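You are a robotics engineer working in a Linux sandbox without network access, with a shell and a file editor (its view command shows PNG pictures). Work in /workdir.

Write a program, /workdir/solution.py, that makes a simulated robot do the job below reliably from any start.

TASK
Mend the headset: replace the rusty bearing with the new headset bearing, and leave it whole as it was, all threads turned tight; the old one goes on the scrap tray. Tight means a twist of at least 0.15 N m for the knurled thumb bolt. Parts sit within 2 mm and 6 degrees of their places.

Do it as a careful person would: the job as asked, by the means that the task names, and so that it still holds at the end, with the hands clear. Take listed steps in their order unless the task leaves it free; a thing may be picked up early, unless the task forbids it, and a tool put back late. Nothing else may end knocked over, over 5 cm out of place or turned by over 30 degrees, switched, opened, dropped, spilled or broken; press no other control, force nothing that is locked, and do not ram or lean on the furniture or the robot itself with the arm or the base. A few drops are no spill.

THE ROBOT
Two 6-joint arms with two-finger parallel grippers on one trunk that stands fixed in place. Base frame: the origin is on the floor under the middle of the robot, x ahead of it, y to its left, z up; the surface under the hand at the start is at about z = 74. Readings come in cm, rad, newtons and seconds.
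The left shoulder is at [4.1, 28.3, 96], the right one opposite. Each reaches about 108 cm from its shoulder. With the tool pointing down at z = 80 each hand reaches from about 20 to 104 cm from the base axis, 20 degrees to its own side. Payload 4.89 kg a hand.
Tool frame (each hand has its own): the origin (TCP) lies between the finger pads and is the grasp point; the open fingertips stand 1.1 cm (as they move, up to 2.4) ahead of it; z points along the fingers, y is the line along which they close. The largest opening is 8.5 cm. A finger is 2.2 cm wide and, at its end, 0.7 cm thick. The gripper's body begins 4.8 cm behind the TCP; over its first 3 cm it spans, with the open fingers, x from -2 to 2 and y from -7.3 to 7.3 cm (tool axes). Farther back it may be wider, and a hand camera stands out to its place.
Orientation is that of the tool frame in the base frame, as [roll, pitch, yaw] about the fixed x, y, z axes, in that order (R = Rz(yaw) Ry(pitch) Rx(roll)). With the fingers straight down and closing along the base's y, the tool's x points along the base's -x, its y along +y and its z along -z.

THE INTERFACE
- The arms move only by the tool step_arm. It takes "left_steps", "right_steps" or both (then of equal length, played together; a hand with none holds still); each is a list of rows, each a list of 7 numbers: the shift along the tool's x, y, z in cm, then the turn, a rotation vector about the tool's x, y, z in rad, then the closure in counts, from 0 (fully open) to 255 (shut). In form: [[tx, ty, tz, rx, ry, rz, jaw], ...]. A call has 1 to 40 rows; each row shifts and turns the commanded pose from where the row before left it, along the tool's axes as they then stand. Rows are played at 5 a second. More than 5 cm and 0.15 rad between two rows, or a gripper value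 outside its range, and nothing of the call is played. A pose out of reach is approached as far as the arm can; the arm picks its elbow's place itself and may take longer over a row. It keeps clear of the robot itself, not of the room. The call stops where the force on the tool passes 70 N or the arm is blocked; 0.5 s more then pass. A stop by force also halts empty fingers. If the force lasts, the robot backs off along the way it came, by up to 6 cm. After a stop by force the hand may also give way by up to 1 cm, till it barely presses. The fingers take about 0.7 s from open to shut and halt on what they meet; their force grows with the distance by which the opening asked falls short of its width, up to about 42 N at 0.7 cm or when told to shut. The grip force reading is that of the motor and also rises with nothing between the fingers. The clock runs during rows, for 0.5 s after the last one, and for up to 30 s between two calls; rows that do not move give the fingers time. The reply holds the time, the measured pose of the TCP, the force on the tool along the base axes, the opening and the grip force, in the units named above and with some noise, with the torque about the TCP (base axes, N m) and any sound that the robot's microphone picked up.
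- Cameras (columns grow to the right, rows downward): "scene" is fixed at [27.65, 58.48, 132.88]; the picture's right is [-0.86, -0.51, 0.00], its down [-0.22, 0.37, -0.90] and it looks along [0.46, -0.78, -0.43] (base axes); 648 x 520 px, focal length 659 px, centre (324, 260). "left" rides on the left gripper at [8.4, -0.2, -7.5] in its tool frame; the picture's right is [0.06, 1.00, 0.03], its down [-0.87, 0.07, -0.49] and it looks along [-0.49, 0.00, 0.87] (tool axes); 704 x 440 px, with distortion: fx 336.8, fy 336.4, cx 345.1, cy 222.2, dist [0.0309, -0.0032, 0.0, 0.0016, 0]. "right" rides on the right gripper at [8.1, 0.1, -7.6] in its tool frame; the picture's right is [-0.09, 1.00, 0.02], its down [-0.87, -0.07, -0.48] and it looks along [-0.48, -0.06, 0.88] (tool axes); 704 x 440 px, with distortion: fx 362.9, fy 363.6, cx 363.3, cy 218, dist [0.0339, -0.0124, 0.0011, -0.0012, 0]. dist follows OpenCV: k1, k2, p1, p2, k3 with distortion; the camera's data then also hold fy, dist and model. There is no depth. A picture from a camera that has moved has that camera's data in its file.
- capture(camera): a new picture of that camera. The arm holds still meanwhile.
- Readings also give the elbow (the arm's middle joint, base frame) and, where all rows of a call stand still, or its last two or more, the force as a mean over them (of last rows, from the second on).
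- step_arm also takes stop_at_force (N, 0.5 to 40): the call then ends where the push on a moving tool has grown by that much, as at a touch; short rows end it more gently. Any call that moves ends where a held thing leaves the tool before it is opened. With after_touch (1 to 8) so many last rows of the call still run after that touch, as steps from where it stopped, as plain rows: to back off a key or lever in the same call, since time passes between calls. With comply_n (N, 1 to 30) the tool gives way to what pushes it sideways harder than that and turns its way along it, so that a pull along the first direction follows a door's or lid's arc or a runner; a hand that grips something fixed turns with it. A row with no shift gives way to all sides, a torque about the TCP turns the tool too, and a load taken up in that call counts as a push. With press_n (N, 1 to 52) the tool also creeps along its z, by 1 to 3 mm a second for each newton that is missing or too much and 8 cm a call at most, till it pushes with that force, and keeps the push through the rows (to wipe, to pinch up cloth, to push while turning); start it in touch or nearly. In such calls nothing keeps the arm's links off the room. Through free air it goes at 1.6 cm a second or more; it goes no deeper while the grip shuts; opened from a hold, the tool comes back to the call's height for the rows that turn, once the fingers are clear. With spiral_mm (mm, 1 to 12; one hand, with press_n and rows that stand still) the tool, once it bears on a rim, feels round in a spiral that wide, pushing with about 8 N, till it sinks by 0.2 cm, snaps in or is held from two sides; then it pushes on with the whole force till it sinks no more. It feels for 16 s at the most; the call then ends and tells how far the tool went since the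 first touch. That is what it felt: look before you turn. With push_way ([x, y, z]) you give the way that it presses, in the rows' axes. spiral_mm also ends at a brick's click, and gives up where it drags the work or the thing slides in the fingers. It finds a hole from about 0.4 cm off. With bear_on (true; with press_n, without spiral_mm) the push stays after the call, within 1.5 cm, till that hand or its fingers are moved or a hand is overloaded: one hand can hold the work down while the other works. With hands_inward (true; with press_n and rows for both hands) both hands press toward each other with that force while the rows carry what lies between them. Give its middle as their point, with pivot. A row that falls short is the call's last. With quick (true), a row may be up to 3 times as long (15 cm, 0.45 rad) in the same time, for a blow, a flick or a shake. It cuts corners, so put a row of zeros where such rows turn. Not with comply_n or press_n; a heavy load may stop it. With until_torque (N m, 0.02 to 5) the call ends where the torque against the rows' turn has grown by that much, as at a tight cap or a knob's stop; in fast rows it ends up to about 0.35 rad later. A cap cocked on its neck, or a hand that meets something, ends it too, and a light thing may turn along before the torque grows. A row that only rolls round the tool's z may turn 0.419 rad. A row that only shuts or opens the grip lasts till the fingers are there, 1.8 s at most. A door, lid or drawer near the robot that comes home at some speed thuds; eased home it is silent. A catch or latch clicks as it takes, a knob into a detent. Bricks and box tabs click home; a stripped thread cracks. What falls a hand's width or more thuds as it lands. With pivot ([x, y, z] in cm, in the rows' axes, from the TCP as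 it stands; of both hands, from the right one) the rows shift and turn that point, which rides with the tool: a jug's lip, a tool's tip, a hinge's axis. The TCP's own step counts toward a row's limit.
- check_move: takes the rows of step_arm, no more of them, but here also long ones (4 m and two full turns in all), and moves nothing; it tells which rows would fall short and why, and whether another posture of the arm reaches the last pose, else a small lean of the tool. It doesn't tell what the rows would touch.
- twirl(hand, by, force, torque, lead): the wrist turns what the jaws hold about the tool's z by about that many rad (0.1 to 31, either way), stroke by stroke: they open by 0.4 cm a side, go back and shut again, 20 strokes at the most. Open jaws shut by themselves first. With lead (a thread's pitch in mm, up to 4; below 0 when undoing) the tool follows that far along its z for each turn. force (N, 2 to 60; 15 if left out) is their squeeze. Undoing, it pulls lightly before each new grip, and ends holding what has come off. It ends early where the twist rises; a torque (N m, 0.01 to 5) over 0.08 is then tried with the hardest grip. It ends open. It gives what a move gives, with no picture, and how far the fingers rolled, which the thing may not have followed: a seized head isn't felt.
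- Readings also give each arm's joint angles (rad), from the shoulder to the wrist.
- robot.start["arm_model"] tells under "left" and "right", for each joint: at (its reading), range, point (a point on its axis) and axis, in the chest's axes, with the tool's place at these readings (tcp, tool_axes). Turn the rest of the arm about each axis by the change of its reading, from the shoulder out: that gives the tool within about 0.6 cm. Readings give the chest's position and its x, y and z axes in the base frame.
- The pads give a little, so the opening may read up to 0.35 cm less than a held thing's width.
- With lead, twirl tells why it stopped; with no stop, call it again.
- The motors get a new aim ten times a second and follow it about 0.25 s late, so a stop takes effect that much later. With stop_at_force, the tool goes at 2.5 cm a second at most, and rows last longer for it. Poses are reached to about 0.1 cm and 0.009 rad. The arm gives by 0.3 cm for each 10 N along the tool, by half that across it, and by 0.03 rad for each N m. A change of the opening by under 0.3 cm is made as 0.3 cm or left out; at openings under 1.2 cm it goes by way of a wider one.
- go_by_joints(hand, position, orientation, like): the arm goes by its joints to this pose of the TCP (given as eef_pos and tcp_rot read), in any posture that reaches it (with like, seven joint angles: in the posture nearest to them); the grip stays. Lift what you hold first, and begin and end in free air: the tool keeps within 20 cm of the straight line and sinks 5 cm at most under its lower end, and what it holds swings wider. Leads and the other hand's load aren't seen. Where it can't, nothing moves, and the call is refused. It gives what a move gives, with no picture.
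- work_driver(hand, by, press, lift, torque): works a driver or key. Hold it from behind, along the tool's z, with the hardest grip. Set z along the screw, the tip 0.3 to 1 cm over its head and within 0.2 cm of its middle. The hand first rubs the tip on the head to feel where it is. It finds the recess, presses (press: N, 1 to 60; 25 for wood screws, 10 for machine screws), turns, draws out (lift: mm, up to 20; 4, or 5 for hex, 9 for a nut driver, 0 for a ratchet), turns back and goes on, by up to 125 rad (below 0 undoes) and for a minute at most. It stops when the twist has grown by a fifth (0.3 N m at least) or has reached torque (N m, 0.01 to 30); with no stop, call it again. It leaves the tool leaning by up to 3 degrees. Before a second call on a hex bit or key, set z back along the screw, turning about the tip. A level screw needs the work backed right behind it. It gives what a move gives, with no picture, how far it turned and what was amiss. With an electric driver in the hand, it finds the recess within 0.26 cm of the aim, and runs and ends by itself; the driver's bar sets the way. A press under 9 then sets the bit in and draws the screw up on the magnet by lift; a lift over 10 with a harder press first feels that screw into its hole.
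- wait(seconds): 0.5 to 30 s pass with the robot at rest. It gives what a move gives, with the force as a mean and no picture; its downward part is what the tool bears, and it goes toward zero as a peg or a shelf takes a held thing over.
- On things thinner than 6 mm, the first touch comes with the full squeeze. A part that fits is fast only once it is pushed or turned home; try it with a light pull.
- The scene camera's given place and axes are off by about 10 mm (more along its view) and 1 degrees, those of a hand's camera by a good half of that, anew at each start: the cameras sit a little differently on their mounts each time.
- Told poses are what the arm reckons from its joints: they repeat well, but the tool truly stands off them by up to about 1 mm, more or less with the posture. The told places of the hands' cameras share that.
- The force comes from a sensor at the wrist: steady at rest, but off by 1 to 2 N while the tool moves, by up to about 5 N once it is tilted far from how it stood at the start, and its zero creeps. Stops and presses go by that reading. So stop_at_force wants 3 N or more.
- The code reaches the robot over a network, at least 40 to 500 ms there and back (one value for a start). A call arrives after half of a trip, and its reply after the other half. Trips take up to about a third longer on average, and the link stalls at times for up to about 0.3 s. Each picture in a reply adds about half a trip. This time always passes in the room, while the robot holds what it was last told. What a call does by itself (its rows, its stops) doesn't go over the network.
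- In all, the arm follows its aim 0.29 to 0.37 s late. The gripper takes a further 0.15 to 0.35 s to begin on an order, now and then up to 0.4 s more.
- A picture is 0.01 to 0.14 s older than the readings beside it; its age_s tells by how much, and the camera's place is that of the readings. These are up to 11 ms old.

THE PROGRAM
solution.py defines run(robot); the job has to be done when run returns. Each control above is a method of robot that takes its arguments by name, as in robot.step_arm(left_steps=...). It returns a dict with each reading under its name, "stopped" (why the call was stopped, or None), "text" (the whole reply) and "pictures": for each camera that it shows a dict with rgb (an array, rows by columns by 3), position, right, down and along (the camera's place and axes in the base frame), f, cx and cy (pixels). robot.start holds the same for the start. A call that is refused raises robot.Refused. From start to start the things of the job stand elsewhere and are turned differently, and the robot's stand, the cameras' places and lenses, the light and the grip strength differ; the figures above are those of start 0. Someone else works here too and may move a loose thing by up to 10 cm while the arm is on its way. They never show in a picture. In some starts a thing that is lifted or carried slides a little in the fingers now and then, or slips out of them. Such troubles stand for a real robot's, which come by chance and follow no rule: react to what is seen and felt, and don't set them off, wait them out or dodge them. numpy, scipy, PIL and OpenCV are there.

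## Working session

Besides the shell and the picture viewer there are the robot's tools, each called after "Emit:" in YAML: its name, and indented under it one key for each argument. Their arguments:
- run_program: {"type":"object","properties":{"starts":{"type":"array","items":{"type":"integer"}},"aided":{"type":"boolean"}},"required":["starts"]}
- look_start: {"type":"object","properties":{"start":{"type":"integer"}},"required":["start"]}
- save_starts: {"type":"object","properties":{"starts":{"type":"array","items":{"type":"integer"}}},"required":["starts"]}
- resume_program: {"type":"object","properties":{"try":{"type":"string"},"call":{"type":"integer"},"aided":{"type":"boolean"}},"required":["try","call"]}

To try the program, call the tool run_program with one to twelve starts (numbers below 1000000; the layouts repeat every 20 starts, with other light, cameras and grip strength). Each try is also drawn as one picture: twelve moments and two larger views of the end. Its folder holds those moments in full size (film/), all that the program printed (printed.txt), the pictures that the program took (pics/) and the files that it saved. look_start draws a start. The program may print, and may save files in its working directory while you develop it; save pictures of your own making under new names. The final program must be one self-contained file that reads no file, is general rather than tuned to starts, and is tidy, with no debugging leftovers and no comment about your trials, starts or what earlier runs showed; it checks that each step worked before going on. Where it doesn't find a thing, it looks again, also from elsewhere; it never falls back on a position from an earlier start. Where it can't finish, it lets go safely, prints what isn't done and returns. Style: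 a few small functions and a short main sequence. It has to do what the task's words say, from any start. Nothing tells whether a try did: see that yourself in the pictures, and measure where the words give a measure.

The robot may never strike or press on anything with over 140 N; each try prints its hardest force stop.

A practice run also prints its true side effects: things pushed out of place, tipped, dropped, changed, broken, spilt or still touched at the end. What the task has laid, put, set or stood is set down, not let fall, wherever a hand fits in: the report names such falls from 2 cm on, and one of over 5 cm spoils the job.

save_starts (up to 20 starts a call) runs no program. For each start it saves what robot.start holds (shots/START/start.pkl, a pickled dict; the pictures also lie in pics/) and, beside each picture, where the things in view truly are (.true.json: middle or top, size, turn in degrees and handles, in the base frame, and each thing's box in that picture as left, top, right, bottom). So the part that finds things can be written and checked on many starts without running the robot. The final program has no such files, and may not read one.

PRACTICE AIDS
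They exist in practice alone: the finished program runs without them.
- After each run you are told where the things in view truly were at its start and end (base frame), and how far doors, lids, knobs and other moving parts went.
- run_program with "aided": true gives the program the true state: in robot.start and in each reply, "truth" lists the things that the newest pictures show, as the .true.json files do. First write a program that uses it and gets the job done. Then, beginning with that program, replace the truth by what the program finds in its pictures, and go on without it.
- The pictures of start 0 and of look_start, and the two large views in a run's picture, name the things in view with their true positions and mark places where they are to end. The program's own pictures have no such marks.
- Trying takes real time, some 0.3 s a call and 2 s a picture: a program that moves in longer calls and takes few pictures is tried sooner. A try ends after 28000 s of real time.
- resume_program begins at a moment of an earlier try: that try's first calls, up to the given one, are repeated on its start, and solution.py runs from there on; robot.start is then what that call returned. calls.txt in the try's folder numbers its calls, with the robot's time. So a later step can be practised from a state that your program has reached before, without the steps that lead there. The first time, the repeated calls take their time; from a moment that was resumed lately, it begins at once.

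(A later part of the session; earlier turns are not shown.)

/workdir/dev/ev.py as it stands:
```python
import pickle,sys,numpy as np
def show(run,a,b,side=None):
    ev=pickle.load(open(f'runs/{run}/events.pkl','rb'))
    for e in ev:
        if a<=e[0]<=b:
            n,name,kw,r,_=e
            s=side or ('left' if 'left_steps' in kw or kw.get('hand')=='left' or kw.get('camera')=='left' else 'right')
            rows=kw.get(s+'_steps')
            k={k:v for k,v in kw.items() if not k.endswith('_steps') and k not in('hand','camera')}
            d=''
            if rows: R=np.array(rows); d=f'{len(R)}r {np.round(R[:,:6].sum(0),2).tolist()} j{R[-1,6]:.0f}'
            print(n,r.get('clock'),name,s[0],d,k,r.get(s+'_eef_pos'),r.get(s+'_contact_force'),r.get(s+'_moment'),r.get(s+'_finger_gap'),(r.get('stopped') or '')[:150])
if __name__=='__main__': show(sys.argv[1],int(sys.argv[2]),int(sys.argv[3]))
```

```bash
cd /workdir && cat dev/p1_shapes.py dev/p3_hand.py
```

```text
# ---------------------------------------------------------------- what the things look like

def red(rgb):
    return (rgb[..., 0] - rgb[..., 1]) / (rgb.sum(-1) + 30)


def teal(rgb):
    return -red(rgb)


def blue(rgb):
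    return (rgb[..., 2] - rgb[..., 0]) / (rgb.sum(-1) + 30)


def gold(rgb):
    return -blue(rgb)


def pale(rgb):
    return np.log(rgb[..., 1] + 25) / 3


def dark(rgb):
    return -np.log(rgb.max(-1) + 25) / 3


def rust(rgb):
    return -abs(red(rgb) - 0.24)


def grey(rgb):
    return -2 * abs(blue(rgb))


def lathe(*profile):
    """Points of a round solid about the z axis, from (radius, height) pairs."""
    a = np.linspace(0, 2 * np.pi, 48, endpoint=False)
    return np.vstack([np.c_[r * np.cos(a), r * np.sin(a), np.full(48, z)] for r, z in profile])


def pipe(radius, start, end):
    way = np.subtract(end, start)
    turn = Rotation.align_vectors([way], [[0, 0, 1]])[0]
    return turn.apply(lathe((radius, 0), (radius, np.linalg.norm(way)))) + start


def box(xs, ys, zs):
    return np.array([[x, y, z] for x in xs for y in ys for z in zs], float)


def fingertip(gap):
    """How far the fingertips stand ahead of the TCP at this opening."""
    return np.interp(gap, [0, 1.5, 2.5, 3.5, 4.7, 5.85, 7.2, 8.5], [2.43, 2.46, 2.41, 2.33, 2.18, 1.96, 1.6, 1.11])


def finger_solids(gap):
    """The pads and links of both fingers in the tool's axes, with a little to spare."""
    y, z = gap / 2 - 0.1, fingertip(gap) + 0.15
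    pad = np.vstack([box((-1.25, 1.25), (y, y + 1), [z]), box((-1.25, 1.25), (y, y + 1.8), [z - 4])])
    links = np.vstack([box((-1.6, 1.6), (y, y + 3), [z - 3.6]), box((-2, 2), (y, 7.5), [-5])])
    return [solid * [1, side, 1] for solid in (pad, links) for side in (-1, 1)]


def hand_balls(gap):
    """Balls that fill the hand and its camera, as x, y, z in the tool's axes and radius."""
    y = gap / 2 + 0.5
    return np.array([[0, -y, 0.4, 1.3], [0, y, 0.4, 1.3], [0, -4.6, -3.6, 2.4], [0, 4.6, -3.6, 2.4],
                     [0, 0, -7.5, 4.2], [0, 0, -14, 4.5], [0, 0, -21, 5], [9.3, 0, -8.4, 3.6]])


@dataclass(eq=False)
class Shape:
    """A thing as the camera sees it: convex solids of one tint, with the rims of a hole through them."""
    name: str
    tint: object
    solids: list
    rims: tuple = ()
    sweep: int = 0  # the range of turns in which it is sought; 0 for round things
    screens: tuple = ()  # solids of other things that hide a part of it

    @property
    def height(self):
        return max(solid[:, 2].max() for solid in self.solids)


def bore(radius, *heights):
    return tuple(lathe((radius, z)) for z in heights)


BOARD = Shape('board', pale, [box((-22, 22), (-15.5, 15.5), [0])], sweep=70)
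PLATE = Shape('fork stand', blue, [box((-7, 7), (-7, 7), (0.3, 1.28))], sweep=90)
HOLDER = Shape('bolt holder', dark, [lathe((0.37, 0))])
TRAY = Shape('scrap tray', red, [box((-5.4, 5.4), (-4.4, 4.4), (0.3, 2.6))], sweep=180)
BEARING = Shape('new bearing', blue, [lathe((1.9, 0.7))], bore(1.65, 0.7))
RUSTY = Shape('rusty bearing', rust, [lathe((2.05, 0), (2.05, 0.7))], bore(1.48, 0.05, 0.65))
SCRAPPED = Shape('rusty bearing on the tray', teal, RUSTY.solids, RUSTY.rims)
BOLT = Shape('thumb bolt', blue, [lathe((1.2, 4))])
LYING_BOLT = Shape('thumb bolt', grey, [lathe((1.15, 2.8), (1.25, 2.9), (1.25, 3.9), (1.15, 4)),
                                        lathe((0.27, 0.05), (0.28, 3))], sweep=360)
UPENDED_BOLT = Shape('thumb bolt', grey, [lathe((1.23, 2.8)), lathe((0.29, 0), (0.3, 2.8))])
CAP = Shape('top cap', red, [lathe((1.72, 0.63), (1.72, 1.07))])
BOLTED_CAP = Shape('top cap', red, CAP.solids, screens=(lathe((1.4, 1.7), (1.4, 2.8)),))
SPACER = Shape('spacer', gold, [lathe((1.8, 0), (1.8, 1.2))], bore(1.48, 0.05, 1.15))
COVER = Shape('bearing cover', dark, [lathe((2.35, 0), (2.35, 0.35), (1.85, 0.9))], bore(1.48, 0.05, 0.9))
UPENDED_COVER = Shape('bearing cover', dark, [lathe((2.35, 0), (2.35, 0.05))], COVER.rims)
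STEM = Shape('stem', dark, [lathe((1.93, 0), (1.93, 4)), pipe(1.95, [5, -2, 2], [5, 2, 2]),
                            box((1.6, 3.4), (-1.25, 1.25), (0.6, 3.4)), box((-2.7, -1.6), (-0.9, 0.9), (0.4, 3.6))],
             bore(1.48, 0.05, 3.95), 360)
LYING_STEM = Shape('stem', dark, STEM.solids, np.split(pipe(1.6, [5, -2, 2], [5, 2, 2]), 2), 360)
TUBE = Shape('head tube', teal, [lathe((2.4, 0), (2.4, 9)), pipe(1.27, [0, 0, 7.2], [-5.6, 0, 7.2]),
                                 pipe(1.55, [-1, 0, 3.6], [-5.1, 0, 2.1])], sweep=360)
# How a part may lie after a fall: its looks, the height of its foot and the play in that, its tilt and roll.
FALLEN = [(LYING_BOLT, 0.28, 0.5, 71), (LYING_BOLT, 1.25, 0.5, 90),
          (LYING_STEM, 2, 0.8, 90, 90), (STEM, 0.4, 1.3, -12), (STEM, 0.3, 1.3, 14),
          (UPENDED_BOLT, 4, 0.5, 180), (CAP, 1.07, 0.5, 180), (UPENDED_COVER, 0.9, 0.5, 180),
          *((ring, 0.7, 1.3, 22) for ring in (BEARING, RUSTY, CAP, SPACER, COVER))]
GROUND = [box((-90, 90), (-90, 90), (-5, -1.35)), box((-22, 22), (-15.5, 15.5), (-2, 0)),
          box((14.5, 17.5), (6.5, 9.5), (0, 3))]  # table, board and bolt holder
FORK = [lathe((2.5, 1.3), (2.3, 4.6)), lathe((1.5, 4.6), (1.5, 19.6))]


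@dataclass(eq=False)
class Part:
    """A thing as the hand takes it."""
    shape: Shape
    width: float  # between the fingers
    hold: float  # height of the fingertips over its foot
    seat: float  # height of its foot over the board when it is on the fork
    ledges: tuple  # heights over its seat at which it can catch on the way down
    rest: tuple  # where it waits, in the board's axes
    rest_ledges: tuple = ()
    lean: float = 0  # of the hand that holds it
    firm: bool = True  # whether it stays straight in the grip when it is pressed on a ledge
    slack: float = 0.15  # how far over its seat it may be let go


TABLE, BOLT_TOP, CLEAR = -1.2, 21.95, 22.5  # heights over the board
LEAN = 39  # of a hand whose palm has to pass the steerer
LEANS = (28, 0, LEAN, -LEAN, 71, -71, 100, -100)  # against a part that is hard to get at
FREE_SPOT = (-17.5, -3, 0)  # in the board's axes; both hands reach it
TIPPING_SPOT = (13.5, -9.5, 2.8)  # for the middle of a stem that stands on its edge
THUMB_BOLT = Part(BOLT, 2.52, 2.6, 18.5, (1.85,), (16, 8, 0.6), (2.4,), firm=False, slack=0.5)
TOP_CAP = Part(CAP, 3.47, 0.68, 19.25, (0.35,), (2, -12, 0))
BAR_STEM = Part(STEM, 3.98, 1.2, 15.85, (3.75,), (15, -1, 0))
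SPACER_RING = Part(SPACER, 3.6, 0.15, 14.65, (4.95,), (-6.5, -12, 0))
BEARING_COVER = Part(COVER, 4.68, 0.07, 13.75, (5.85,), (-14, -11.5, 0), firm=False)
HEAD_TUBE = Part(TUBE, 4.8, 8.05, 4.75, (14.85, 6.5, 0.6), (17.5, -10.5, 0), slack=0.48)
OLD_BEARING = Part(RUSTY, 4.08, 0.1, 4.65, (14.95,), (-17.5, 10, 0), lean=LEAN)
NEW_BEARING = Part(BEARING, 4.08, 0.1, 4.65, (14.95,), (-17.5, 10, 0), lean=LEAN)
STACK = [TOP_CAP, BAR_STEM, SPACER_RING, BEARING_COVER, HEAD_TUBE]


# ---------------------------------------------------------------- moving

class Trouble(Exception):
    """A step did not work."""


def need(condition, complaint):
    if not condition:
        raise Trouble(complaint)


UP = np.array([0.0, 0.0, 1.0])


def unit(vector):
    return vector / np.linalg.norm(vector)


def apart(one, other):
    return np.linalg.norm(one[:2] - other[:2])


def turn_between(axes, other_axes):
    return Rotation.from_matrix(axes.T @ other_axes).as_rotvec()


def tool_axes(heading, lean=0.0):
    """Fingers down and leaning toward the heading, with the camera behind them."""
    return spin(heading, -lean) @ np.diag([-1.0, 1, -1])


def too_flat(axes):
    return axes[2, 2] > -0.6


class Hand:
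    """One arm, with what it knows of the bench."""

    def __init__(self, robot, side, home, places):
        self.robot, self.side, self.home = robot, side, np.array(home)
        self.places, self.other = places, None  # the pose of each part, and the other hand that shares them
        self.stand = self.board = None  # their poses as this arm reckons them
        self.fix, self.balance = np.zeros(6), np.ones(3)  # corrections of the camera's place and colours
        self.heading = self.jaw = 0.0
        self.load = self.foot = self.load_axes = None  # the held part, its foot in the tool's axes, how to carry it
        self.note(robot.start)

    def note(self, reply):
        """Read the measured pose (place, axes); the commanded one (aim, aim_axes) is taken to be the same."""
        self.reply = reply
        self.aim = self.place = np.array(reply[self.side + '_eef_pos'])
        self.aim_axes = self.axes = Rotation.from_euler('xyz', reply[self.side + '_tcp_rot']).as_matrix()
        self.gap = reply[self.side + '_finger_gap']

    def step(self, rows, **options):
        rows = [[*map(float, row), float(self.jaw)] for row in rows]
        self.note(self.robot.step_arm(**{self.side + '_steps': rows}, **options))
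        if self.load and (self.gap < self.load.width - 0.3 or 'left the tool' in str(self.reply['stopped'])):
            part, foot = self.load, self.place + self.axes @ self.foot
            self.miss(part, foot, part.seat if apart(foot, self.stand) < 1 else 0, 'slipped out of the hand')

    def miss(self, part, place, height, complaint):
        """Open the fingers, and note where to seek a part that is not between them."""
        self.places[part] = np.r_[place[:2], self.stand[2] + height, self.stand[3]]
        self.set_gap(part.width + 1.4)
        raise Trouble(f'the {part.shape.name} {complaint}')

    def move(self, place, axes=None, speed=18.0, rest=0, **stop):
        """Go there in a straight line at speed cm/s; false if the hand was stopped or fell short."""
        start, start_axes = self.aim, self.aim_axes
        axes = start_axes if axes is None else axes
        way, turn = place - start, turn_between(start_axes, axes)
        count = int(max(np.linalg.norm(way) * 5 / speed, np.linalg.norm(turn) / 0.14)) + 1
        rows = [[*Rotation.from_rotvec(-turn * i / count).apply(way @ start_axes) / count, *turn / count]
                for i in range(count)] + [[0] * 6] * rest
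        for first in range(0, len(rows), 40):
            self.step(rows[first:first + 40], **stop)
            if self.reply['stopped']:
                place = start + way * ((self.place - start) @ way) / max(way @ way, 1e-9)
                break
        if np.linalg.norm(place - self.place) > 0.7 or np.abs(axes - self.axes).max() > 0.04:
            return False
        # Half of what the hand misses is put down to the aim, so that later moves make up for it.
        self.aim, self.aim_axes = (place + self.place) / 2, Rotation.from_matrix([axes, self.axes]).mean().as_matrix()
        return not self.reply['stopped']

    def to_height(self, z, speed=8.0, **stop):
        return self.move(np.r_[self.aim[:2], z], speed=speed, **stop)

    def feel(self, z):
        """Sink slowly toward z; true if the hand or its load touched something."""
        return not self.to_height(z, 0.45, stop_at_force=4)

    def ease(self, place, axes=None):
        """Come down on a place gently, the last part in short steps for the sake of precision."""
        return all(self.move(place + height * UP, axes, 2.5, stop_at_force=6) for height in (0.4, 0.2, 0))

    def press(self, force, rows, **options):
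        self.step([[0] * 6] * rows, press_n=force, push_way=(-UP @ self.aim_axes).tolist(), **options)

    def bulk(self, place, axes):
        """The middles and radii of balls that fill the hand and the wrist's joints at this pose."""
        wrist, outward = place - 24.2 * axes[:, 2], np.sign(self.home[1])
        across = unit(np.cross(UP, wrist - [5, 28.3 * outward, 0]))
        back = unit(np.cross(across, axes[:, 2]))
        joints = wrist + np.array([6 * back, 13 * back, 10 * back + 12 * outward * across])
        balls = hand_balls(self.gap)
        return np.vstack([balls[:, :3] @ axes.T + place, joints]), np.r_[balls[:, 3], 5, 5, 5.5]

    def reaches(self, place, axes):
        above = np.r_[place[:2], self.stand[2] + CLEAR + 3]
        rows = np.array([[*(above - self.place) @ self.axes, *turn_between(self.axes, axes), self.jaw],
                         [*(place - above) @ axes, 0, 0, 0, self.jaw]])
        return 'fall short' not in self.robot.check_move(**{self.side + '_steps': rows.tolist()})['text']

    def travel(self, place, axes):
        """Rise clear of the headset, cross over and come down on the place."""
        hang = -(axes @ self.foot)[2] if self.load else 3
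        level = max(self.stand[2] + CLEAR + hang, min(self.aim[2], place[2]))
        if self.aim[2] < level - 0.2:
            self.to_height(level)
        need(self.place[2] > level - 2.5, f'the {self.side} hand cannot rise')
        wrist = self.reply[self.side + '_joint angles'][-1]
        if abs(wrist + turn_between(self.axes, axes)[2]) > 3.5:  # the wrist has to go the other way round
            self.move(self.aim, self.aim_axes @ spin(-np.degrees(wrist)))
        across = self.move(np.r_[place[:2], max(level, place[2])], axes, rest=1)
        return across and (place[2] >= level or self.move(place, axes, rest=1, stop_at_force=8))

    def withdraw(self):
        need(self.travel(self.home, tool_axes(0)), f'the {self.side} hand cannot get out of the way')

    def set_gap(self, gap):
        self.load, self.jaw = None, np.interp(gap, [0, 2.52, 3.53, 4.73, 5.85, 8.5], [255, 180, 150, 115, 80, 0])
        self.move(self.aim, rest=2)

    def hold(self, part, foot, load_axes):
        """Shut the fingers on the part, whose foot is at this place."""
        self.set_gap(0)
        LOG('hold', part.shape.name, (foot - self.place) @ self.axes, self.gap)
        if not -0.3 < self.gap - part.width < 0.08:
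            self.miss(part, foot, 0, 'was not gripped')
        self.load, self.foot, self.load_axes = part, (foot - self.place) @ self.axes * [1, 0, 1], load_axes

    def let_go(self, width):
        self.set_gap(width + 1)
        self.move(self.aim - 3 * self.aim_axes[:, 2], speed=8)

    def look(self, hidden=()):
        picture = self.robot.capture(camera=self.side)['pictures'][self.side]
        fingers = [solid @ self.axes.T + self.place for solid in finger_solids(self.gap)]
        return View({**picture, 'rgb': picture['rgb'] * self.balance, 'hidden': [*fingers, *hidden]}, self.fix)

    def look_from(self, place, axes, hidden=()):
        self.move(np.array(place, float), axes, rest=2)
        return self.look(hidden)
```

```bash
cd /workdir && cat dev/p2_vision.py; cat dev/p7_lay.py dev/p9_log.py
```

```text
# ---------------------------------------------------------------- seeing

def spin(yaw, tilt=0, roll=0):
    return Rotation.from_euler('ZYZ', [yaw, tilt, roll], degrees=True).as_matrix()


def placed(points, pose):
    return np.asarray(points) @ spin(*pose[3:]).T + pose[:3]


def tilt_of(pose):
    return abs(pose[4]) if len(pose) > 4 else 0


def upended(pose):
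    return tilt_of(pose) == 180


def aslant(pose):
    return 0 < tilt_of(pose) < 180


class View:
    """A picture with its camera, whose told place is corrected by fix (a shift and a turn)."""

    def __init__(self, picture, fix):
        self.picture = picture
        axes = np.array([picture['right'], picture['down'], picture['along']]).T
        self.place = picture['position'] + axes @ fix[:3]
        self.axes = axes @ Rotation.from_rotvec(fix[3:], degrees=True).as_matrix()

    def project(self, points):
        p = self.picture
        q = (points - self.place) @ self.axes
        x, y = np.moveaxis(np.clip(q[..., :2] / np.maximum(q[..., 2:], 0.1), -1.5, 1.5), -1, 0)
        k1, k2, p1, p2, k3 = p.get('dist', np.zeros(5))
        r = x * x + y * y
        radial = 1 + r * (k1 + r * (k2 + r * k3))
        u = x * radial + 2 * p1 * x * y + p2 * (r + 2 * x * x)
        v = y * radial + 2 * p2 * x * y + p1 * (r + 2 * y * y)
        return np.stack([u * p['f'] + p['cx'], v * p.get('fy', p['f']) + p['cy']], -1)

    def shows(self, pixels):
        """Which pixels lie in the picture and well off the solids that are known to be in the way."""
        clear = np.ones(self.picture['rgb'].shape[:2], np.uint8)
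        for solid in self.picture['hidden']:
            cv2.fillConvexPoly(clear, cv2.convexHull(self.project(solid).astype(np.int32)), 0)
        return map_coordinates(cv2.erode(clear, np.ones((9, 9))), [pixels[..., 1], pixels[..., 0]], order=0) > 0

    def colours(self, pixels):
        at = [pixels[..., 1], pixels[..., 0]]
        return np.stack([map_coordinates(self.picture['rgb'][..., c], at, float, 1, 'nearest')
                         for c in range(3)], -1)

    def cast(self, points, z):
        """Where the lines of sight through the points meet the level z."""
        rays = points - self.place
        return self.place[:2] + rays[:, :2] * (z - self.place[2]) / rays[:, 2:]


def scan(view, shape, guess, reach, cell):
    """The few poses, up to reach from the guess, where the shape's tint stands out best from its surroundings."""
    z, sweep = placed([0, 0, shape.height / 2], guess)[2], 360 if aslant(guess) else shape.sweep
    half = int((max(np.linalg.norm(s, axis=1).max() for s in shape.solids) * 1.3 + 1) / cell)
    steps = np.arange(-half - int(reach / cell), half + int(reach / cell) + 1) * cell
    x, y = np.meshgrid(guess[0] + steps, guess[1] + steps)
    pixels = view.project(np.dstack([x, y, np.full_like(x, z)]))
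    shown = view.shows(pixels).astype(float)
    tint = shape.tint(view.colours(pixels)) * shown

    def mask(points, yaw):
        flat = (view.cast(placed(points, np.r_[guess[:3], yaw, guess[4:]]), z) - guess[:2]) / cell + half
        corners = cv2.convexHull(np.round(flat * 8).astype(np.int32))
        return cv2.fillConvexPoly(np.zeros((2 * half + 1,) * 2, np.uint8), corners, 1, shift=3)

    def mean(values, area):
        total, share = (cv2.filter2D(a, -1, area / area.sum())[half:-half, half:-half] for a in (values, shown))
        return np.where(share > 0.5, total / np.maximum(share, 0.5), np.nan)

    scores, band = [], cv2.getStructuringElement(cv2.MORPH_ELLIPSE, (9, 9))
    yaws = guess[3] + np.arange(-sweep / 2, sweep / 2 + 1, 12 if aslant(guess) else 5)
    for yaw in yaws:
        body = np.max([mask(solid, yaw) for solid in shape.solids], 0)
        if shape.rims:
            body = body * (1 - np.min([mask(rim, yaw) for rim in shape.rims], 0))
        inner, outer = body - cv2.erode(body, band), cv2.dilate(body, band) - body
        around = mean(tint, outer)
        unevenness = np.sqrt(abs(mean(tint ** 2, outer) - around ** 2))
        scores.append(np.nan_to_num(mean(tint, inner) - around - 0.7 * unevenness, nan=-1))
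    scores, x, y = np.array(scores), x[half:-half, half:-half], y[half:-half, half:-half]
    for _ in range(1 + int(reach / 6)):
        turn, row, col = np.unravel_index(scores.argmax(), scores.shape)
        scores[:, np.hypot(x - x[row, col], y - y[row, col]) < 3] = -1
        yield np.r_[x[row, col], y[row, col], guess[2], yaws[turn], guess[4:]]


def outline(view, shape, pose):
    """Points of the shape that form its outline in the picture, and the outward normals there."""
    solids, rims, screens = ([ConvexHull(view.project(placed(body, pose)), qhull_options='QJ') for body in bodies]
                             for bodies in (shape.solids, shape.rims, shape.screens))
    points, normals = [], []
    for body, hull in zip([*shape.solids, *shape.rims], solids + rims):
        for (a, b), line in zip(hull.simplices, hull.equations):
            count = int(min(np.linalg.norm(hull.points[a] - hull.points[b]) / 6, 30)) + 1
            points += [body[a] + (body[b] - body[a]) * (k + 0.5) / count for k in range(count)]
            normals += [-line[:2] if hull in rims else line[:2]] * count
    points, normals = np.array(points), np.array(normals)
    pixels = view.project(placed(points, pose))
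    beyond = pixels + 2.5 * normals

    def within(hulls):
        return sum((beyond @ hull.equations[:, :2].T + hull.equations[:, 2]).max(1) < 0 for hull in hulls)

    free = (within(solids) == 0) | (within(rims) == max(len(rims), 1))
    keep = free & (within(screens) == 0) & view.shows(pixels)
    return points[keep], normals[keep]


def edges(view, shape, pose, reach):
    """Match the outline with the places, up to reach pixels across it, where the shape's tint falls off."""
    points, normals = outline(view, shape, pose)
    pixels = view.project(placed(points, pose))
    steps = np.arange(-reach - 2, reach + 2.1, 0.25)
    rgb = view.colours(pixels[:, None] + normals[:, None] * steps[:, None])
    fall = shape.tint(rgb[:, :-16]) - shape.tint(rgb[:, 16:])
    slope = np.linalg.norm(rgb[:, 4:-12] - rgb[:, 12:-4], axis=-1)
    steps = steps[8:-8]
    best = (fall * np.sqrt(slope) * (1 - 0.4 * (steps / reach) ** 2)).argmax(1)
    weight = (abs(steps - steps[best, None]) <= 1.5) * slope ** 4 + 1e-9
    shift = weight @ steps / weight.sum(1)
    clear = fall[np.arange(len(best)), best] > 0.035
    return points[clear], normals[clear], (pixels + normals * shift[:, None])[clear], len(points)


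def misfit(view, match, pose):
    points, normals, pixels, _ = match
    return ((view.project(placed(points, pose)) - pixels) * normals).sum(1)


def refine(view, shape, pose):
    """Fit the pose to the picture; also gives the share of the outline that then agrees with it."""
    free = np.eye(len(pose))[[0, 1, 2, 3, 4] if 0 < tilt_of(pose) < 60 else [0, 1, 3] if shape.sweep else [0, 1]]
    most = free @ [3, 3, 0.2, 30, 6, 0][:len(pose)]
    for reach in (10, 6, 3, 3):
        match = edges(view, shape, pose, reach)
        step = least_squares(lambda d: np.r_[misfit(view, match, pose + d @ free), 0.02 * d],
                             0 * most, bounds=(-most, most), loss='cauchy', f_scale=reach / 4).x
        pose = pose + step @ free
    return pose, (abs(misfit(view, match, pose)) < 1.5).sum() / max(match[3], 30)


def fit(view, shape, guesses, reach, cell, possible=lambda pose: True):
    """The possible pose near one of the guesses that agrees best with the picture, and its share."""
    fits = [refine(view, shape, pose) for guess in guesses for pose in scan(view, shape, guess, reach, cell)]
    return max(((pose, share * possible(pose)) for pose, share in fits), key=lambda found: found[1])


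def calibrate(pictures, stand, height_known):
    """Fit the camera's mounting error and the pose of the fork stand to views of the whole headset.

    Also gives the share of the outlines that then agrees with the pictures.
    """
    plate, cap = (PLATE, np.zeros(4)), (BOLTED_CAP, np.array([0, 0, 19.25, 0]))
    state = np.r_[np.zeros(6), stand]
    for reach, marks in [(24, [plate]), (10, [plate]), *((r, [plate, cap]) for r in (16, 8, 4, 3))]:
        matches = [[(edges(View(p, state[:6]), shape, state[6:] + up, reach), up) for shape, up in marks]
                   for p in pictures]

        def errors(s):
            views = [View(p, s[:6]) for p in pictures]
            return np.concatenate([misfit(v, m, s[6:] + up) for v, ms in zip(views, matches) for m, up in ms])

        free = np.delete(np.eye(10), [8] if height_known else [], 0)
        state = state + least_squares(lambda d: np.r_[errors(state + d @ free), (state + d @ free)[:6]],
                                      np.zeros(len(free)), loss='cauchy', f_scale=reach / 4).x @ free
    return state[:6], state[6:], (abs(errors(state)) < 1.5).sum() / sum(m[3] for ms in matches for m, _ in ms)




def _outcome(hand, part, what):
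    try:
        park(hand, part); ok = 'OK'
    except Trouble as t:
        ok = f'FAILED {t}'
        with suppress(Trouble): put_aside(hand)
    hand.travel(hand.stand[:3] + [0, -6, 30], tool_axes(hand.heading)); hand.look()
    LOG('OUTCOME', what, part.shape.name, ok, rest_of(hand, part), TRUE(hand, part.shape))
    return ok == 'OK'
def _lay(hand, part):
    rng, usual = _rng[0], part.hold
    part.hold = max(usual, 2.6); take(hand, part); part.hold = usual
    hand.load_axes = tool_axes(rng.uniform(-40, 150), 52) @ spin(rng.choice([90, -90]))
    spot = [rng.uniform(-8, 14), rng.uniform(-11, -9.5), 1.5] if part is BAR_STEM else [rng.uniform(13, 17), rng.uniform(-10, -6), 1.9]
    with suppress(Trouble): put(hand, np.r_[placed(spot, hand.board), 0], ())
    hand.let_go(part.width); hand.travel(hand.stand[:3] + [0, -6, 30], tool_axes(hand.heading)); hand.look()
    hand.places[part] = np.r_[placed(spot, hand.board)[:2], hand.stand[2:]]
    LOG('LAID', part.shape.name, TRUE(hand, part.shape))
    return _outcome(hand, part, 'laid')
def _drop(hand, part):
    rng = _rng[0]; take(hand, part); u = rng.uniform(5, 30)
    hand.to_height(hand.aim[2] + min(u, 21))
    if u > 21: hand.move(hand.aim + (u - 21) * unit(np.r_[hand.stand[:2] - hand.aim[:2], 0]))
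    hand.set_gap(8); hand.places[part] = np.r_[hand.place[:2], hand.stand[2:]]
    hand.travel(hand.stand[:3] + [0, -6, 30], tool_axes(hand.heading)); hand.look()
    LOG('DROP', part.shape.name, u, TRUE(hand, part.shape))
    return _outcome(hand, part, 'dropped')
def strip_fork(hand):
    _rng.append(np.random.default_rng(int(abs(hand.stand[:3]).sum() * 1e4)))
    for part in (THUMB_BOLT, *STACK):
        park(hand, part)
        if part is BAR_STEM:
            with suppress(Trouble):
                all(test(hand, part) for test in (_drop, _drop, _drop))
    with suppress(Trouble):
        all(test(hand, THUMB_BOLT) for test in (_drop, _drop))
_rng = []
change_bearing = build_up = tighten_bolt = check_alignment = lambda hand: None
_shift_range = range
def shift(hand, part, target_of, ledges):
    for attempt in range(6):
        try:
            if attempt:
                put_aside(hand)
            need(hand.load or take(hand, part), f'the {part.shape.name} is not held straight')
            return put(hand, target_of(hand, part), ledges)
        except Trouble as trouble:
            complaint = str(trouble)
            LOG('TROUBLE', complaint, TRUTH(hand, part))
            if 'not found' in complaint: break
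    raise Trouble(complaint)


import pickle as _pickle
_events, _lines, _count = [], [], [0]
def LOG(*a):
    np.set_printoptions(precision=2, suppress=True, linewidth=200)
    _lines.append(f'{_count[0]} ' + ' '.join(f'{x:.2f}' if isinstance(x, float) else str(x) for x in a))
class _Logged:
    def __init__(s, robot): s._r = robot; s.start = robot.start; s.Refused = robot.Refused
    def __getattr__(s, name):
        def call(**kw):
            r = getattr(s._r, name)(**kw); _count[0] += 1
            _events.append((_count[0], name, kw, {k: v for k, v in r.items() if k != 'pictures'}, {c: {k: v for k, v in p.items() if k != 'rgb'} for c, p in r.get('pictures', {}).items()}))
            return r
        return call
_run = run
def run(robot):
    try:
        _run(_Logged(robot))
    finally:
        _pickle.dump(_events, open('events.pkl', 'wb')); open('log.txt', 'w').write('\n'.join(_lines) + '\n')
_TRUE = {'top cap': 'top cap', 'stem': 'handlebar stem', 'spacer': 'headset spacer', 'bearing cover': 'bearing cover', 'head tube': 'head tube', 'new bearing': 'headset bearing', 'rusty bearing': 'rusty', 'thumb bolt': 'knurled'}
def TRUTH(hand, part):
    return ' '.join(f"T{t.get('centre')} y{t.get('yaw'):.0f} t{t.get('tilt')}".replace(', ', ',') for t in hand.reply.get('truth', []) if t['name'].startswith(_TRUE[part.shape.name]))
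def TRUE(hand, shape):
    ts = _events[-1][3].get('truth', [])
    return ' '.join(f"T{t.get('centre')} y{t.get('yaw'):.0f} t{t.get('tilt')}".replace(', ', ',') for t in ts if t['name'].startswith(_TRUE.get(shape.name, shape.name)))
_need = need
def need(condition, complaint):
    if not condition: LOG('NEED', complaint)
    _need(condition, complaint)
def ANGLES(axes, hand):
    return np.round([np.degrees(np.arctan2(-axes[0, 1], axes[1, 1])) - hand.heading, np.degrees(np.arcsin(-axes[2, 0]))])
```

```bash
cd /workdir && for n in 181 183 185 186 187 188 189 191 193 198 200 177; do echo "=== $n"; grep "OUTCOME\|DROP" runs/029_start$n/log.txt | cut -c1-200; done; echo; sed -n 18,42p runs/029_start183/log.txt | cut -c1-260
```

```text
=== 181
=== 183
116 DROP stem 26.33 T[59.1,-23.1,78.3] y-88 t13
151 OUTCOME dropped stem FAILED nothing was felt under the stem [ 58.18 -28.83  75.7  -84.41] T[61.0,-20.0,105.4] y-85 t2
=== 185
116 DROP stem 21.86 T[48.7,-19.9,77.6] y176 t0
141 OUTCOME dropped stem OK [ 53.26 -23.98  75.53 -78.63] T[53.7,-26.2,77.6] y-80 t0
157 DROP stem 10.65 T[60.8,-21.4,77.6] y-3 t90
220 OUTCOME dropped stem OK [ 53.26 -23.98  75.53 -78.63] T[53.8,-26.0,77.6] y-78 t0
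236 DROP stem 17.65 T[42.6,-16.8,77.6] y-170 t180
268 OUTCOME dropped stem OK [ 53.26 -23.98  75.53 -78.63] T[53.7,-26.1,77.6] y-79 t180
334 DROP thumb bolt 19.98 T[62.1,-25.6,78.1] y102 t0
400 OUTCOME dropped thumb bolt OK [ 62.18 -25.59  76.13 -78.63] T[62.1,-25.6,78.1] y102 t0
415 DROP thumb bolt 18.80 T[65.5,-24.7,77.6] y105 t180
502 OUTCOME dropped thumb bolt OK [ 62.18 -25.59  76.13 -78.63] T[62.3,-25.6,78.1] y169 t0
=== 186
115 DROP stem 20.56 T[48.0,-15.3,78.1] y139 t0
147 OUTCOME dropped stem OK [ 58.89 -28.78  75.9  -92.34] T[58.8,-30.9,78.1] y-93 t0
163 DROP stem 18.23 T[65.0,-18.3,78.9] y62 t167
270 OUTCOME dropped stem OK [ 58.89 -28.78  75.9  -92.34] T[58.9,-30.8,78.1] y-93 t180
286 DROP stem 14.91 T[63.6,-22.8,78.0] y-64 t90
359 OUTCOME dropped stem OK [ 58.89 -28.78  75.9  -92.34] T[58.9,-31.0,78.1] y-92 t180
426 DROP thumb bolt 12.43 T[64.1,-29.1,77.0] y86 t71
497 OUTCOME dropped thumb bolt OK [ 67.94 -28.46  76.5  -92.34] T[67.9,-28.5,78.6] y-6 t0
513 DROP thumb bolt 26.65 T[70.7,-23.5,78.1] y179 t180
588 OUTCOME dropped thumb bolt OK [ 67.94 -28.46  76.5  -92.34] T[68.1,-28.5,78.6] y156 t0
=== 187
116 DROP stem 27.31 T[60.3,-22.4,78.5] y-54 t9
155 OUTCOME dropped stem OK [ 58.74 -28.3   76.01 -63.96] T[59.9,-30.2,78.1] y-64 t0
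171 DROP stem 18.51 T[63.6,-21.3,78.1] y6 t180
221 OUTCOME dropped stem OK [ 58.74 -28.3   76.01 -63.96] T[59.7,-30.3,78.1] y-64 t180
237 DROP stem 12.65 T[57.3,-24.3,78.5] y-69 t172
279 OUTCOME dropped stem OK [ 58.74 -28.3   76.01 -63.96] T[59.7,-30.2,78.1] y-63 t180
346 DROP thumb bolt 10.62 T[64.7,-29.0,78.1] y-28 t180
424 OUTCOME dropped thumb bolt OK [ 67.77 -27.59  76.61 -63.96] T[67.8,-27.6,78.6] y-58 t0
440 DROP thumb bolt 18.10 T[63.6,-29.8,78.1] y-65 t180
=== 188
122 DROP stem 20.30 T[68.7,-11.2,77.2] y-10 t90
202 OUTCOME dropped stem OK [ 58.51 -18.78  74.18 -97.24] T[58.3,-20.9,76.3] y-97 t0
218 DROP stem 22.87 T[58.6,-14.8,77.0] y-106 t14
243 OUTCOME dropped stem OK [ 58.51 -18.78  74.18 -97.24] T[58.3,-21.1,76.3] y-97 t0
259 DROP stem 11.23 T[60.2,-18.3,76.3] y-84 t90
307 OUTCOME dropped stem OK [ 58.51 -18.78  74.18 -97.24] T[58.3,-21.0,76.3] y-96 t0
374 DROP thumb bolt 6.01 T[77.8,-16.1,74.4] y-65 t92
795 OUTCOME dropped thumb bolt FAILED the thumb bolt is cocked [ 67.52 -17.88  74.78 -97.24] T[60.6,-9.7,101.5] y91 t61
=== 189
116 DROP stem 26.94 T[51.1,-13.2,78.8] y-101 t15
172 OUTCOME dropped stem OK [  49.43  -17.11   75.95 -105.95] T[48.9,-18.9,78.0] y-107 t0
187 DROP stem 20.51 T[50.1,-12.0,78.9] y-120 t90
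323 OUTCOME dropped stem OK [  49.43  -17.11   75.95 -105.95] T[48.9,-19.2,78.0] y-106 t0
339 DROP stem 16.41 T[52.7,-15.2,78.3] y-111 t90
413 OUTCOME dropped stem OK [  49.43  -17.11   75.95 -105.95] T[48.9,-19.2,78.0] y-105 t0
494 DROP thumb bolt 5.88 T[53.2,-13.6,78.0] y-17 t180
569 OUTCOME dropped thumb bolt OK [  58.37  -18.59   76.55 -105.95] T[58.3,-18.6,78.5] y-22 t0
585 DROP thumb bolt 17.03 T[61.9,-19.8,78.0] y160 t180
660 OUTCOME dropped thumb bolt OK [  58.37  -18.59   76.55 -105.95] T[58.5,-18.5,78.5] y102 t0
=== 191
116 DROP stem 5.27 T[63.6,-20.4,77.2] y-61 t13
158 OUTCOME dropped stem OK [ 63.09 -21.16  74.44 -66.42] T[63.9,-23.4,76.5] y-71 t0
174 DROP stem 10.59 T[71.8,-16.4,76.5] y30 t90
286 OUTCOME dropped stem OK [ 63.09 -21.16  74.44 -66.42] T[64.0,-23.0,76.5] y-66 t0
302 DROP stem 15.63 T[60.6,-18.5,77.0] y-34 t106
350 OUTCOME dropped stem FAILED the stem was not found [ 63.09 -21.16  74.44 -66.42] T[60.6,-18.5,77.0] y-34 t106
417 DROP thumb bolt 8.74 T[72.1,-21.1,77.0] y-97 t0
491 OUTCOME dropped thumb bolt FAILED the thumb bolt was not gripped [ 72.14 -21.15  75.04 -66.42] T[72.1,-21.1,77.0] y-97 t0
=== 193
116 DROP stem 18.97 T[64.3,-19.7,77.9] y-85 t87
203 OUTCOME dropped stem OK [  59.51  -22.39   75.62 -105.93] T[58.9,-24.6,77.7] y-106 t0
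219 DROP stem 21.62 T[59.6,-20.5,77.7] y162 t0
244 OUTCOME dropped stem OK [  59.51  -22.39   75.62 -105.93] T[58.9,-24.5,77.7] y-107 t0
260 DROP stem 28.72 T[60.6,-15.5,78.5] y-171 t17
338 OUTCOME dropped stem FAILED the stem was not found [  59.51  -22.39   75.62 -105.93] T[60.6,-15.5,78.5] y-171 t17
404 DROP thumb bolt 19.71 T[85.2,-24.6,75.4] y-82 t71
487 OUTCOME dropped thumb bolt OK [  68.54  -23.04   76.22 -105.93] T[68.4,-23.1,78.2] y167 t0
503 DROP thumb bolt 26.81 T[71.6,-18.8,77.7] y-13 t180
578 OUTCOME dropped thumb bolt OK [  68.54  -23.04   76.22 -105.93] T[68.5,-23.0,78.2] y-26 t0
=== 198
120 DROP stem 17.69 T[48.1,-1.3,76.4] y82 t90
172 OUTCOME dropped stem OK [ 54.84 -19.83  74.28 -87.86] T[55.0,-22.0,76.4] y-87 t0
188 DROP stem 8.87 T[57.1,-21.1,76.4] y-9 t90
236 OUTCOME dropped stem OK [ 54.84 -19.83  74.28 -87.86] T[55.0,-21.9,76.4] y-88 t180
252 DROP stem 13.68 T[56.7,-15.2,77.3] y-90 t90
318 OUTCOME dropped stem OK [ 54.84 -19.83  74.28 -87.86] T[55.0,-22.0,76.4] y-87 t180
385 DROP thumb bolt 26.10 T[57.5,-16.3,76.4] y-86 t180
472 OUTCOME dropped thumb bolt OK [ 63.84 -20.8   74.88 -87.86] T[63.9,-20.7,76.9] y38 t0
488 DROP thumb bolt 12.75 T[69.7,-20.6,76.4] y149 t180
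563 OUTCOME dropped thumb bolt OK [ 63.84 -20.8   74.88 -87.86] T[64.0,-20.8,76.9] y-169 t0
=== 200
116 DROP stem 6.43 T[45.9,-37.4,76.4] y-104 t0
138 OUTCOME dropped stem OK [  44.96  -37.01   74.34 -105.06] T[44.4,-39.0,76.4] y-106 t0
154 DROP stem 14.40 T[45.9,-34.7,76.4] y-103 t0
179 OUTCOME dropped stem OK [  44.96  -37.01   74.34 -105.06] T[44.4,-39.0,76.4] y-105 t0
195 DROP stem 28.01 T[46.4,-30.7,76.4] y-8 t0
220 OUTCOME dropped stem OK [  44.96  -37.01   74.34 -105.06] T[44.4,-39.1,76.4] y-104 t0
287 DROP thumb bolt 12.56 T[54.0,-37.9,76.9] y86 t0
361 OUTCOME dropped thumb bolt FAILED the thumb bolt was not gripped [  53.97  -37.92   74.94 -105.06] T[54.0,-37.9,76.9] y85 t0
=== 177
116 DROP stem 6.89 T[50.1,-24.0,78.1] y-81 t0
141 OUTCOME dropped stem OK [ 51.07 -26.07  76.02 -71.13] T[51.8,-28.0,78.1] y-71 t0

97 down stem 0 [ 0.02 -0.03 -0.02] T[58.4,-31.0,77.8] y-85 t0
104 see 2.50 stem [ 58.24 -28.91  75.7  -84.33   0.86] [ 58.24 -28.91  75.7  -84.33   0.86] T[58.4,-31.0,77.7] y-85 t0
109 grip stem [ 0. -0.] [ 0.06 -0.03 -0.03]
110 hold stem [0.01 0.02 3.45] 3.88
116 DROP stem 26.33 T[59.1,-23.1,78.3] y-88 t13
120 see 2.50 stem [ 58.96 -20.9   75.7  -87.04   0.63] [ 58.96 -20.9   75.7  -87.04   0.63] [ 57.2  -25.94  77.7    3.11  90.    90.     0.46] [ 58.99 -20.91  75.51 -87.48  -1.03   0.7 ] [ 58.7  -18.57  76.66  79.54  13.7    0.42] T[59.1,-23.1,78.3] y-88 t13
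128 grip stem [-3. -0.] [0.05 0.   0.  ]
129 hold stem [-0.06  0.03  3.49] 3.88
136 NEED nothing was felt under the stem
136 TROUBLE nothing was felt under the stem T[58.3,-30.8,77.9] y-85 t3
138 NEED nothing was felt under the stem
138 TROUBLE nothing was felt under the stem T[58.3,-30.7,77.9] y-85 t2
140 NEED nothing was felt under the stem
140 TROUBLE nothing was felt under the stem T[58.3,-30.7,77.8] y-85 t2
142 NEED nothing was felt under the stem
142 TROUBLE nothing was felt under the stem T[58.3,-30.7,77.8] y-85 t2
144 NEED nothing was felt under the stem
144 TROUBLE nothing was felt under the stem T[58.3,-30.7,77.8] y-85 t2
146 NEED nothing was felt under the stem
146 TROUBLE nothing was felt under the stem T[58.3,-30.7,77.8] y-85 t2
148 NEED nothing was felt under the stem
151 OUTCOME dropped stem FAILED nothing was felt under the stem [ 58.18 -28.83  75.7  -84.41] T[61.0,-20.0,105.4] y-85 t2
156 NEED nothing was felt under the stem
156 TROUBLE nothing was felt under the stem T[60.9,-12.1,91.0] y-85 t0
162 NEED nothing was felt under the stem
```

```bash
cd /workdir && python3 dev/ev.py 029_start183 126 142 | cut -c1-250; echo; cat runs/029_start177/log.txt | tail -12 | cut -c1-250; echo; tail -12 runs/029_start187/log.txt | cut -c1-250
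```

```text
126 503.9 step_arm r 10r [0.0, 0.01, 4.6, 0.0, 0.0, -0.0] j95 {'stop_at_force': 6} [59.01, -20.89, 79.54] [0.2, -0.5, -0.2] [0.04, 0.04, -0.01] 5.36 
127 504.9 step_arm r 1r [0.0, 0.03, 0.19, 0.0, 0.0, -0.0] j95 {'stop_at_force': 6} [58.94, -20.97, 79.34] [0.4, -0.4, 0.6] [0.03, 0.07, 0.03] 5.36 
128 506.0 step_arm r 1r [-0.03, -0.01, 0.18, -0.0, -0.0, -0.0] j95 {'stop_at_force': 6} [59.01, -20.9, 79.17] [0.5, -0.8, 0.4] [0.08, 0.08, 0.02] 5.36 
129 508.1 step_arm r 3r [0.0, 0.0, 0.0, 0.0, 0.0, 0.0] j255 {} [58.99, -20.93, 79.19] [0.7, -0.7, 0.8] [0.07, 0.06, 0.04] 3.88 
130 510.1 step_arm r 6r [0.01, -0.0, -1.5, 0.0, 0.0, 0.0] j255 {'stop_at_force': 22} [58.97, -20.93, 80.67] [-0.4, 0.4, -1.4] [-0.07, -0.03, -0.01] 3.88 
131 None check_move r 2r [8.01, 1.16, 1.52, -0.0, -0.01, -0.05] j255 {} None None None None 
132 513.9 step_arm r 14r [0.11, -0.02, -21.01, 0.0, 0.0, 0.0] j255 {} [58.97, -21.0, 101.68] [0.8, 0.2, -0.8] [-0.05, 0.16, 0.0] 3.88 
133 515.6 step_arm r 4r [7.85, 1.31, 0.02, -0.0, -0.01, -0.05] j255 {} [58.18, -28.93, 101.62] [0.4, 0.2, -0.7] [-0.02, 0.12, 0.0] 3.88 
134 524.2 step_arm r 7r [-0.0, -0.02, 18.97, 0.0, 0.0, -0.0] j255 {'stop_at_force': 8} [58.22, -28.86, 82.69] [0.4, -0.1, -0.7] [0.03, 0.07, 0.02] 3.88 
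135 526.5 step_arm r 7r [0.01, -0.01, 3.0, 0.0, 0.0, 0.0] j255 {'stop_at_force': 8} [58.23, -28.85, 79.72] [0.6, -0.4, -1.0] [0.04, 0.12, 0.02] 3.88 
136 530.7 step_arm r 17r [0.0, -0.0, 1.52, 0.0, 0.0, 0.0] j255 {'stop_at_force': 4} [58.2, -28.82, 78.24] [0.1, 0.5, 1.8] [-0.05, -0.05, 0.05] 3.88 
137 None check_move r 2r [0.11, 0.01, -0.95, -0.0, -0.0, -0.0] j255 {} None None None None 
138 532.0 step_arm r 1r [0.0, -0.0, 0.03, 0.0, 0.0, 0.0] j255 {'stop_at_force': 4} [58.2, -28.82, 78.23] [0.3, 0.5, 1.7] [-0.09, 0.01, 0.04] 3.88 
139 None check_move r 2r [0.11, -0.01, -0.96, -0.0, -0.0, -0.0] j255 {} None None None None 
140 533.3 step_arm r 1r [-0.0, 0.0, 0.02, 0.0, 0.0, 0.0] j255 {'stop_at_force': 4} [58.22, -28.83, 78.2] [0.1, 0.2, 1.3] [-0.07, -0.03, 0.04] 3.88 
141 None check_move r 2r [0.1, 0.03, -0.99, -0.0, -0.0, -0.0] j255 {} None None None None 
142 534.5 step_arm r 1r [-0.0, 0.0, 0.01, 0.0, 0.0, 0.0] j255 {'stop_at_force': 4} [58.22, -28.83, 78.2] [0.1, -0.2, 1.4] [-0.04, -0.01, 0.03] 3.88 

161 grip spacer [ 0. -0.] [0.01 0.01 0.  ]
162 hold spacer [0.03 0.   2.47] 3.60
169 down spacer 0 [0.03 0.01 0.01] T[39.3,-4.9,76.7] y-71 t0
178 grip bearing cover [ 0. -0.] [-0.01  0.04 -0.02]
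179 hold bearing cover [0.05 0.   2.25] 4.68
186 down bearing cover 0 [-0.01 -0.12  0.01] T[39.5,2.5,76.5] y-71 t0
195 grip head tube [ 0. -0.] [-0.02  0.01 -0.04]
196 hold head tube [ 0.05  0.04 10.17] 4.80
203 down head tube 0 [ 0.01 -0.04  0.03] T[41.1,-27.3,80.6] y-71 t0
210 see 2.50 thumb bolt [ 60.15 -26.78  76.62 -71.13   0.83] [ 59.98 -26.42  76.02 -71.13   0.69] [  60.53  -22.35   76.3  -111.75   71.      0.36] [  61.7   -27.34   77.27 -222.82   90.      0.39] [ 59.63 -25.52  80.02 -71.13 180.     0.36] T[60.1,-
215 grip thumb bolt [ 0. -0.] [ 0.03 -0.04 -0.05]
216 hold thumb bolt [-0.08  0.08  5.06] 2.51

482 TROUBLE the right hand cannot rise T[50.7,3.2,78.1] y-4 t180
484 NEED the right hand cannot rise
485 NEED the right hand cannot rise
485 TROUBLE the right hand cannot rise T[50.7,3.2,78.1] y-4 t180
487 NEED the right hand cannot rise
488 NEED the right hand cannot rise
488 TROUBLE the right hand cannot rise T[50.7,3.2,78.1] y-4 t180
490 NEED the right hand cannot rise
491 NEED the right hand cannot rise
491 TROUBLE the right hand cannot rise T[50.7,3.2,78.1] y-4 t180
492 NEED the right hand cannot rise
496 NEED the right hand cannot rise
```

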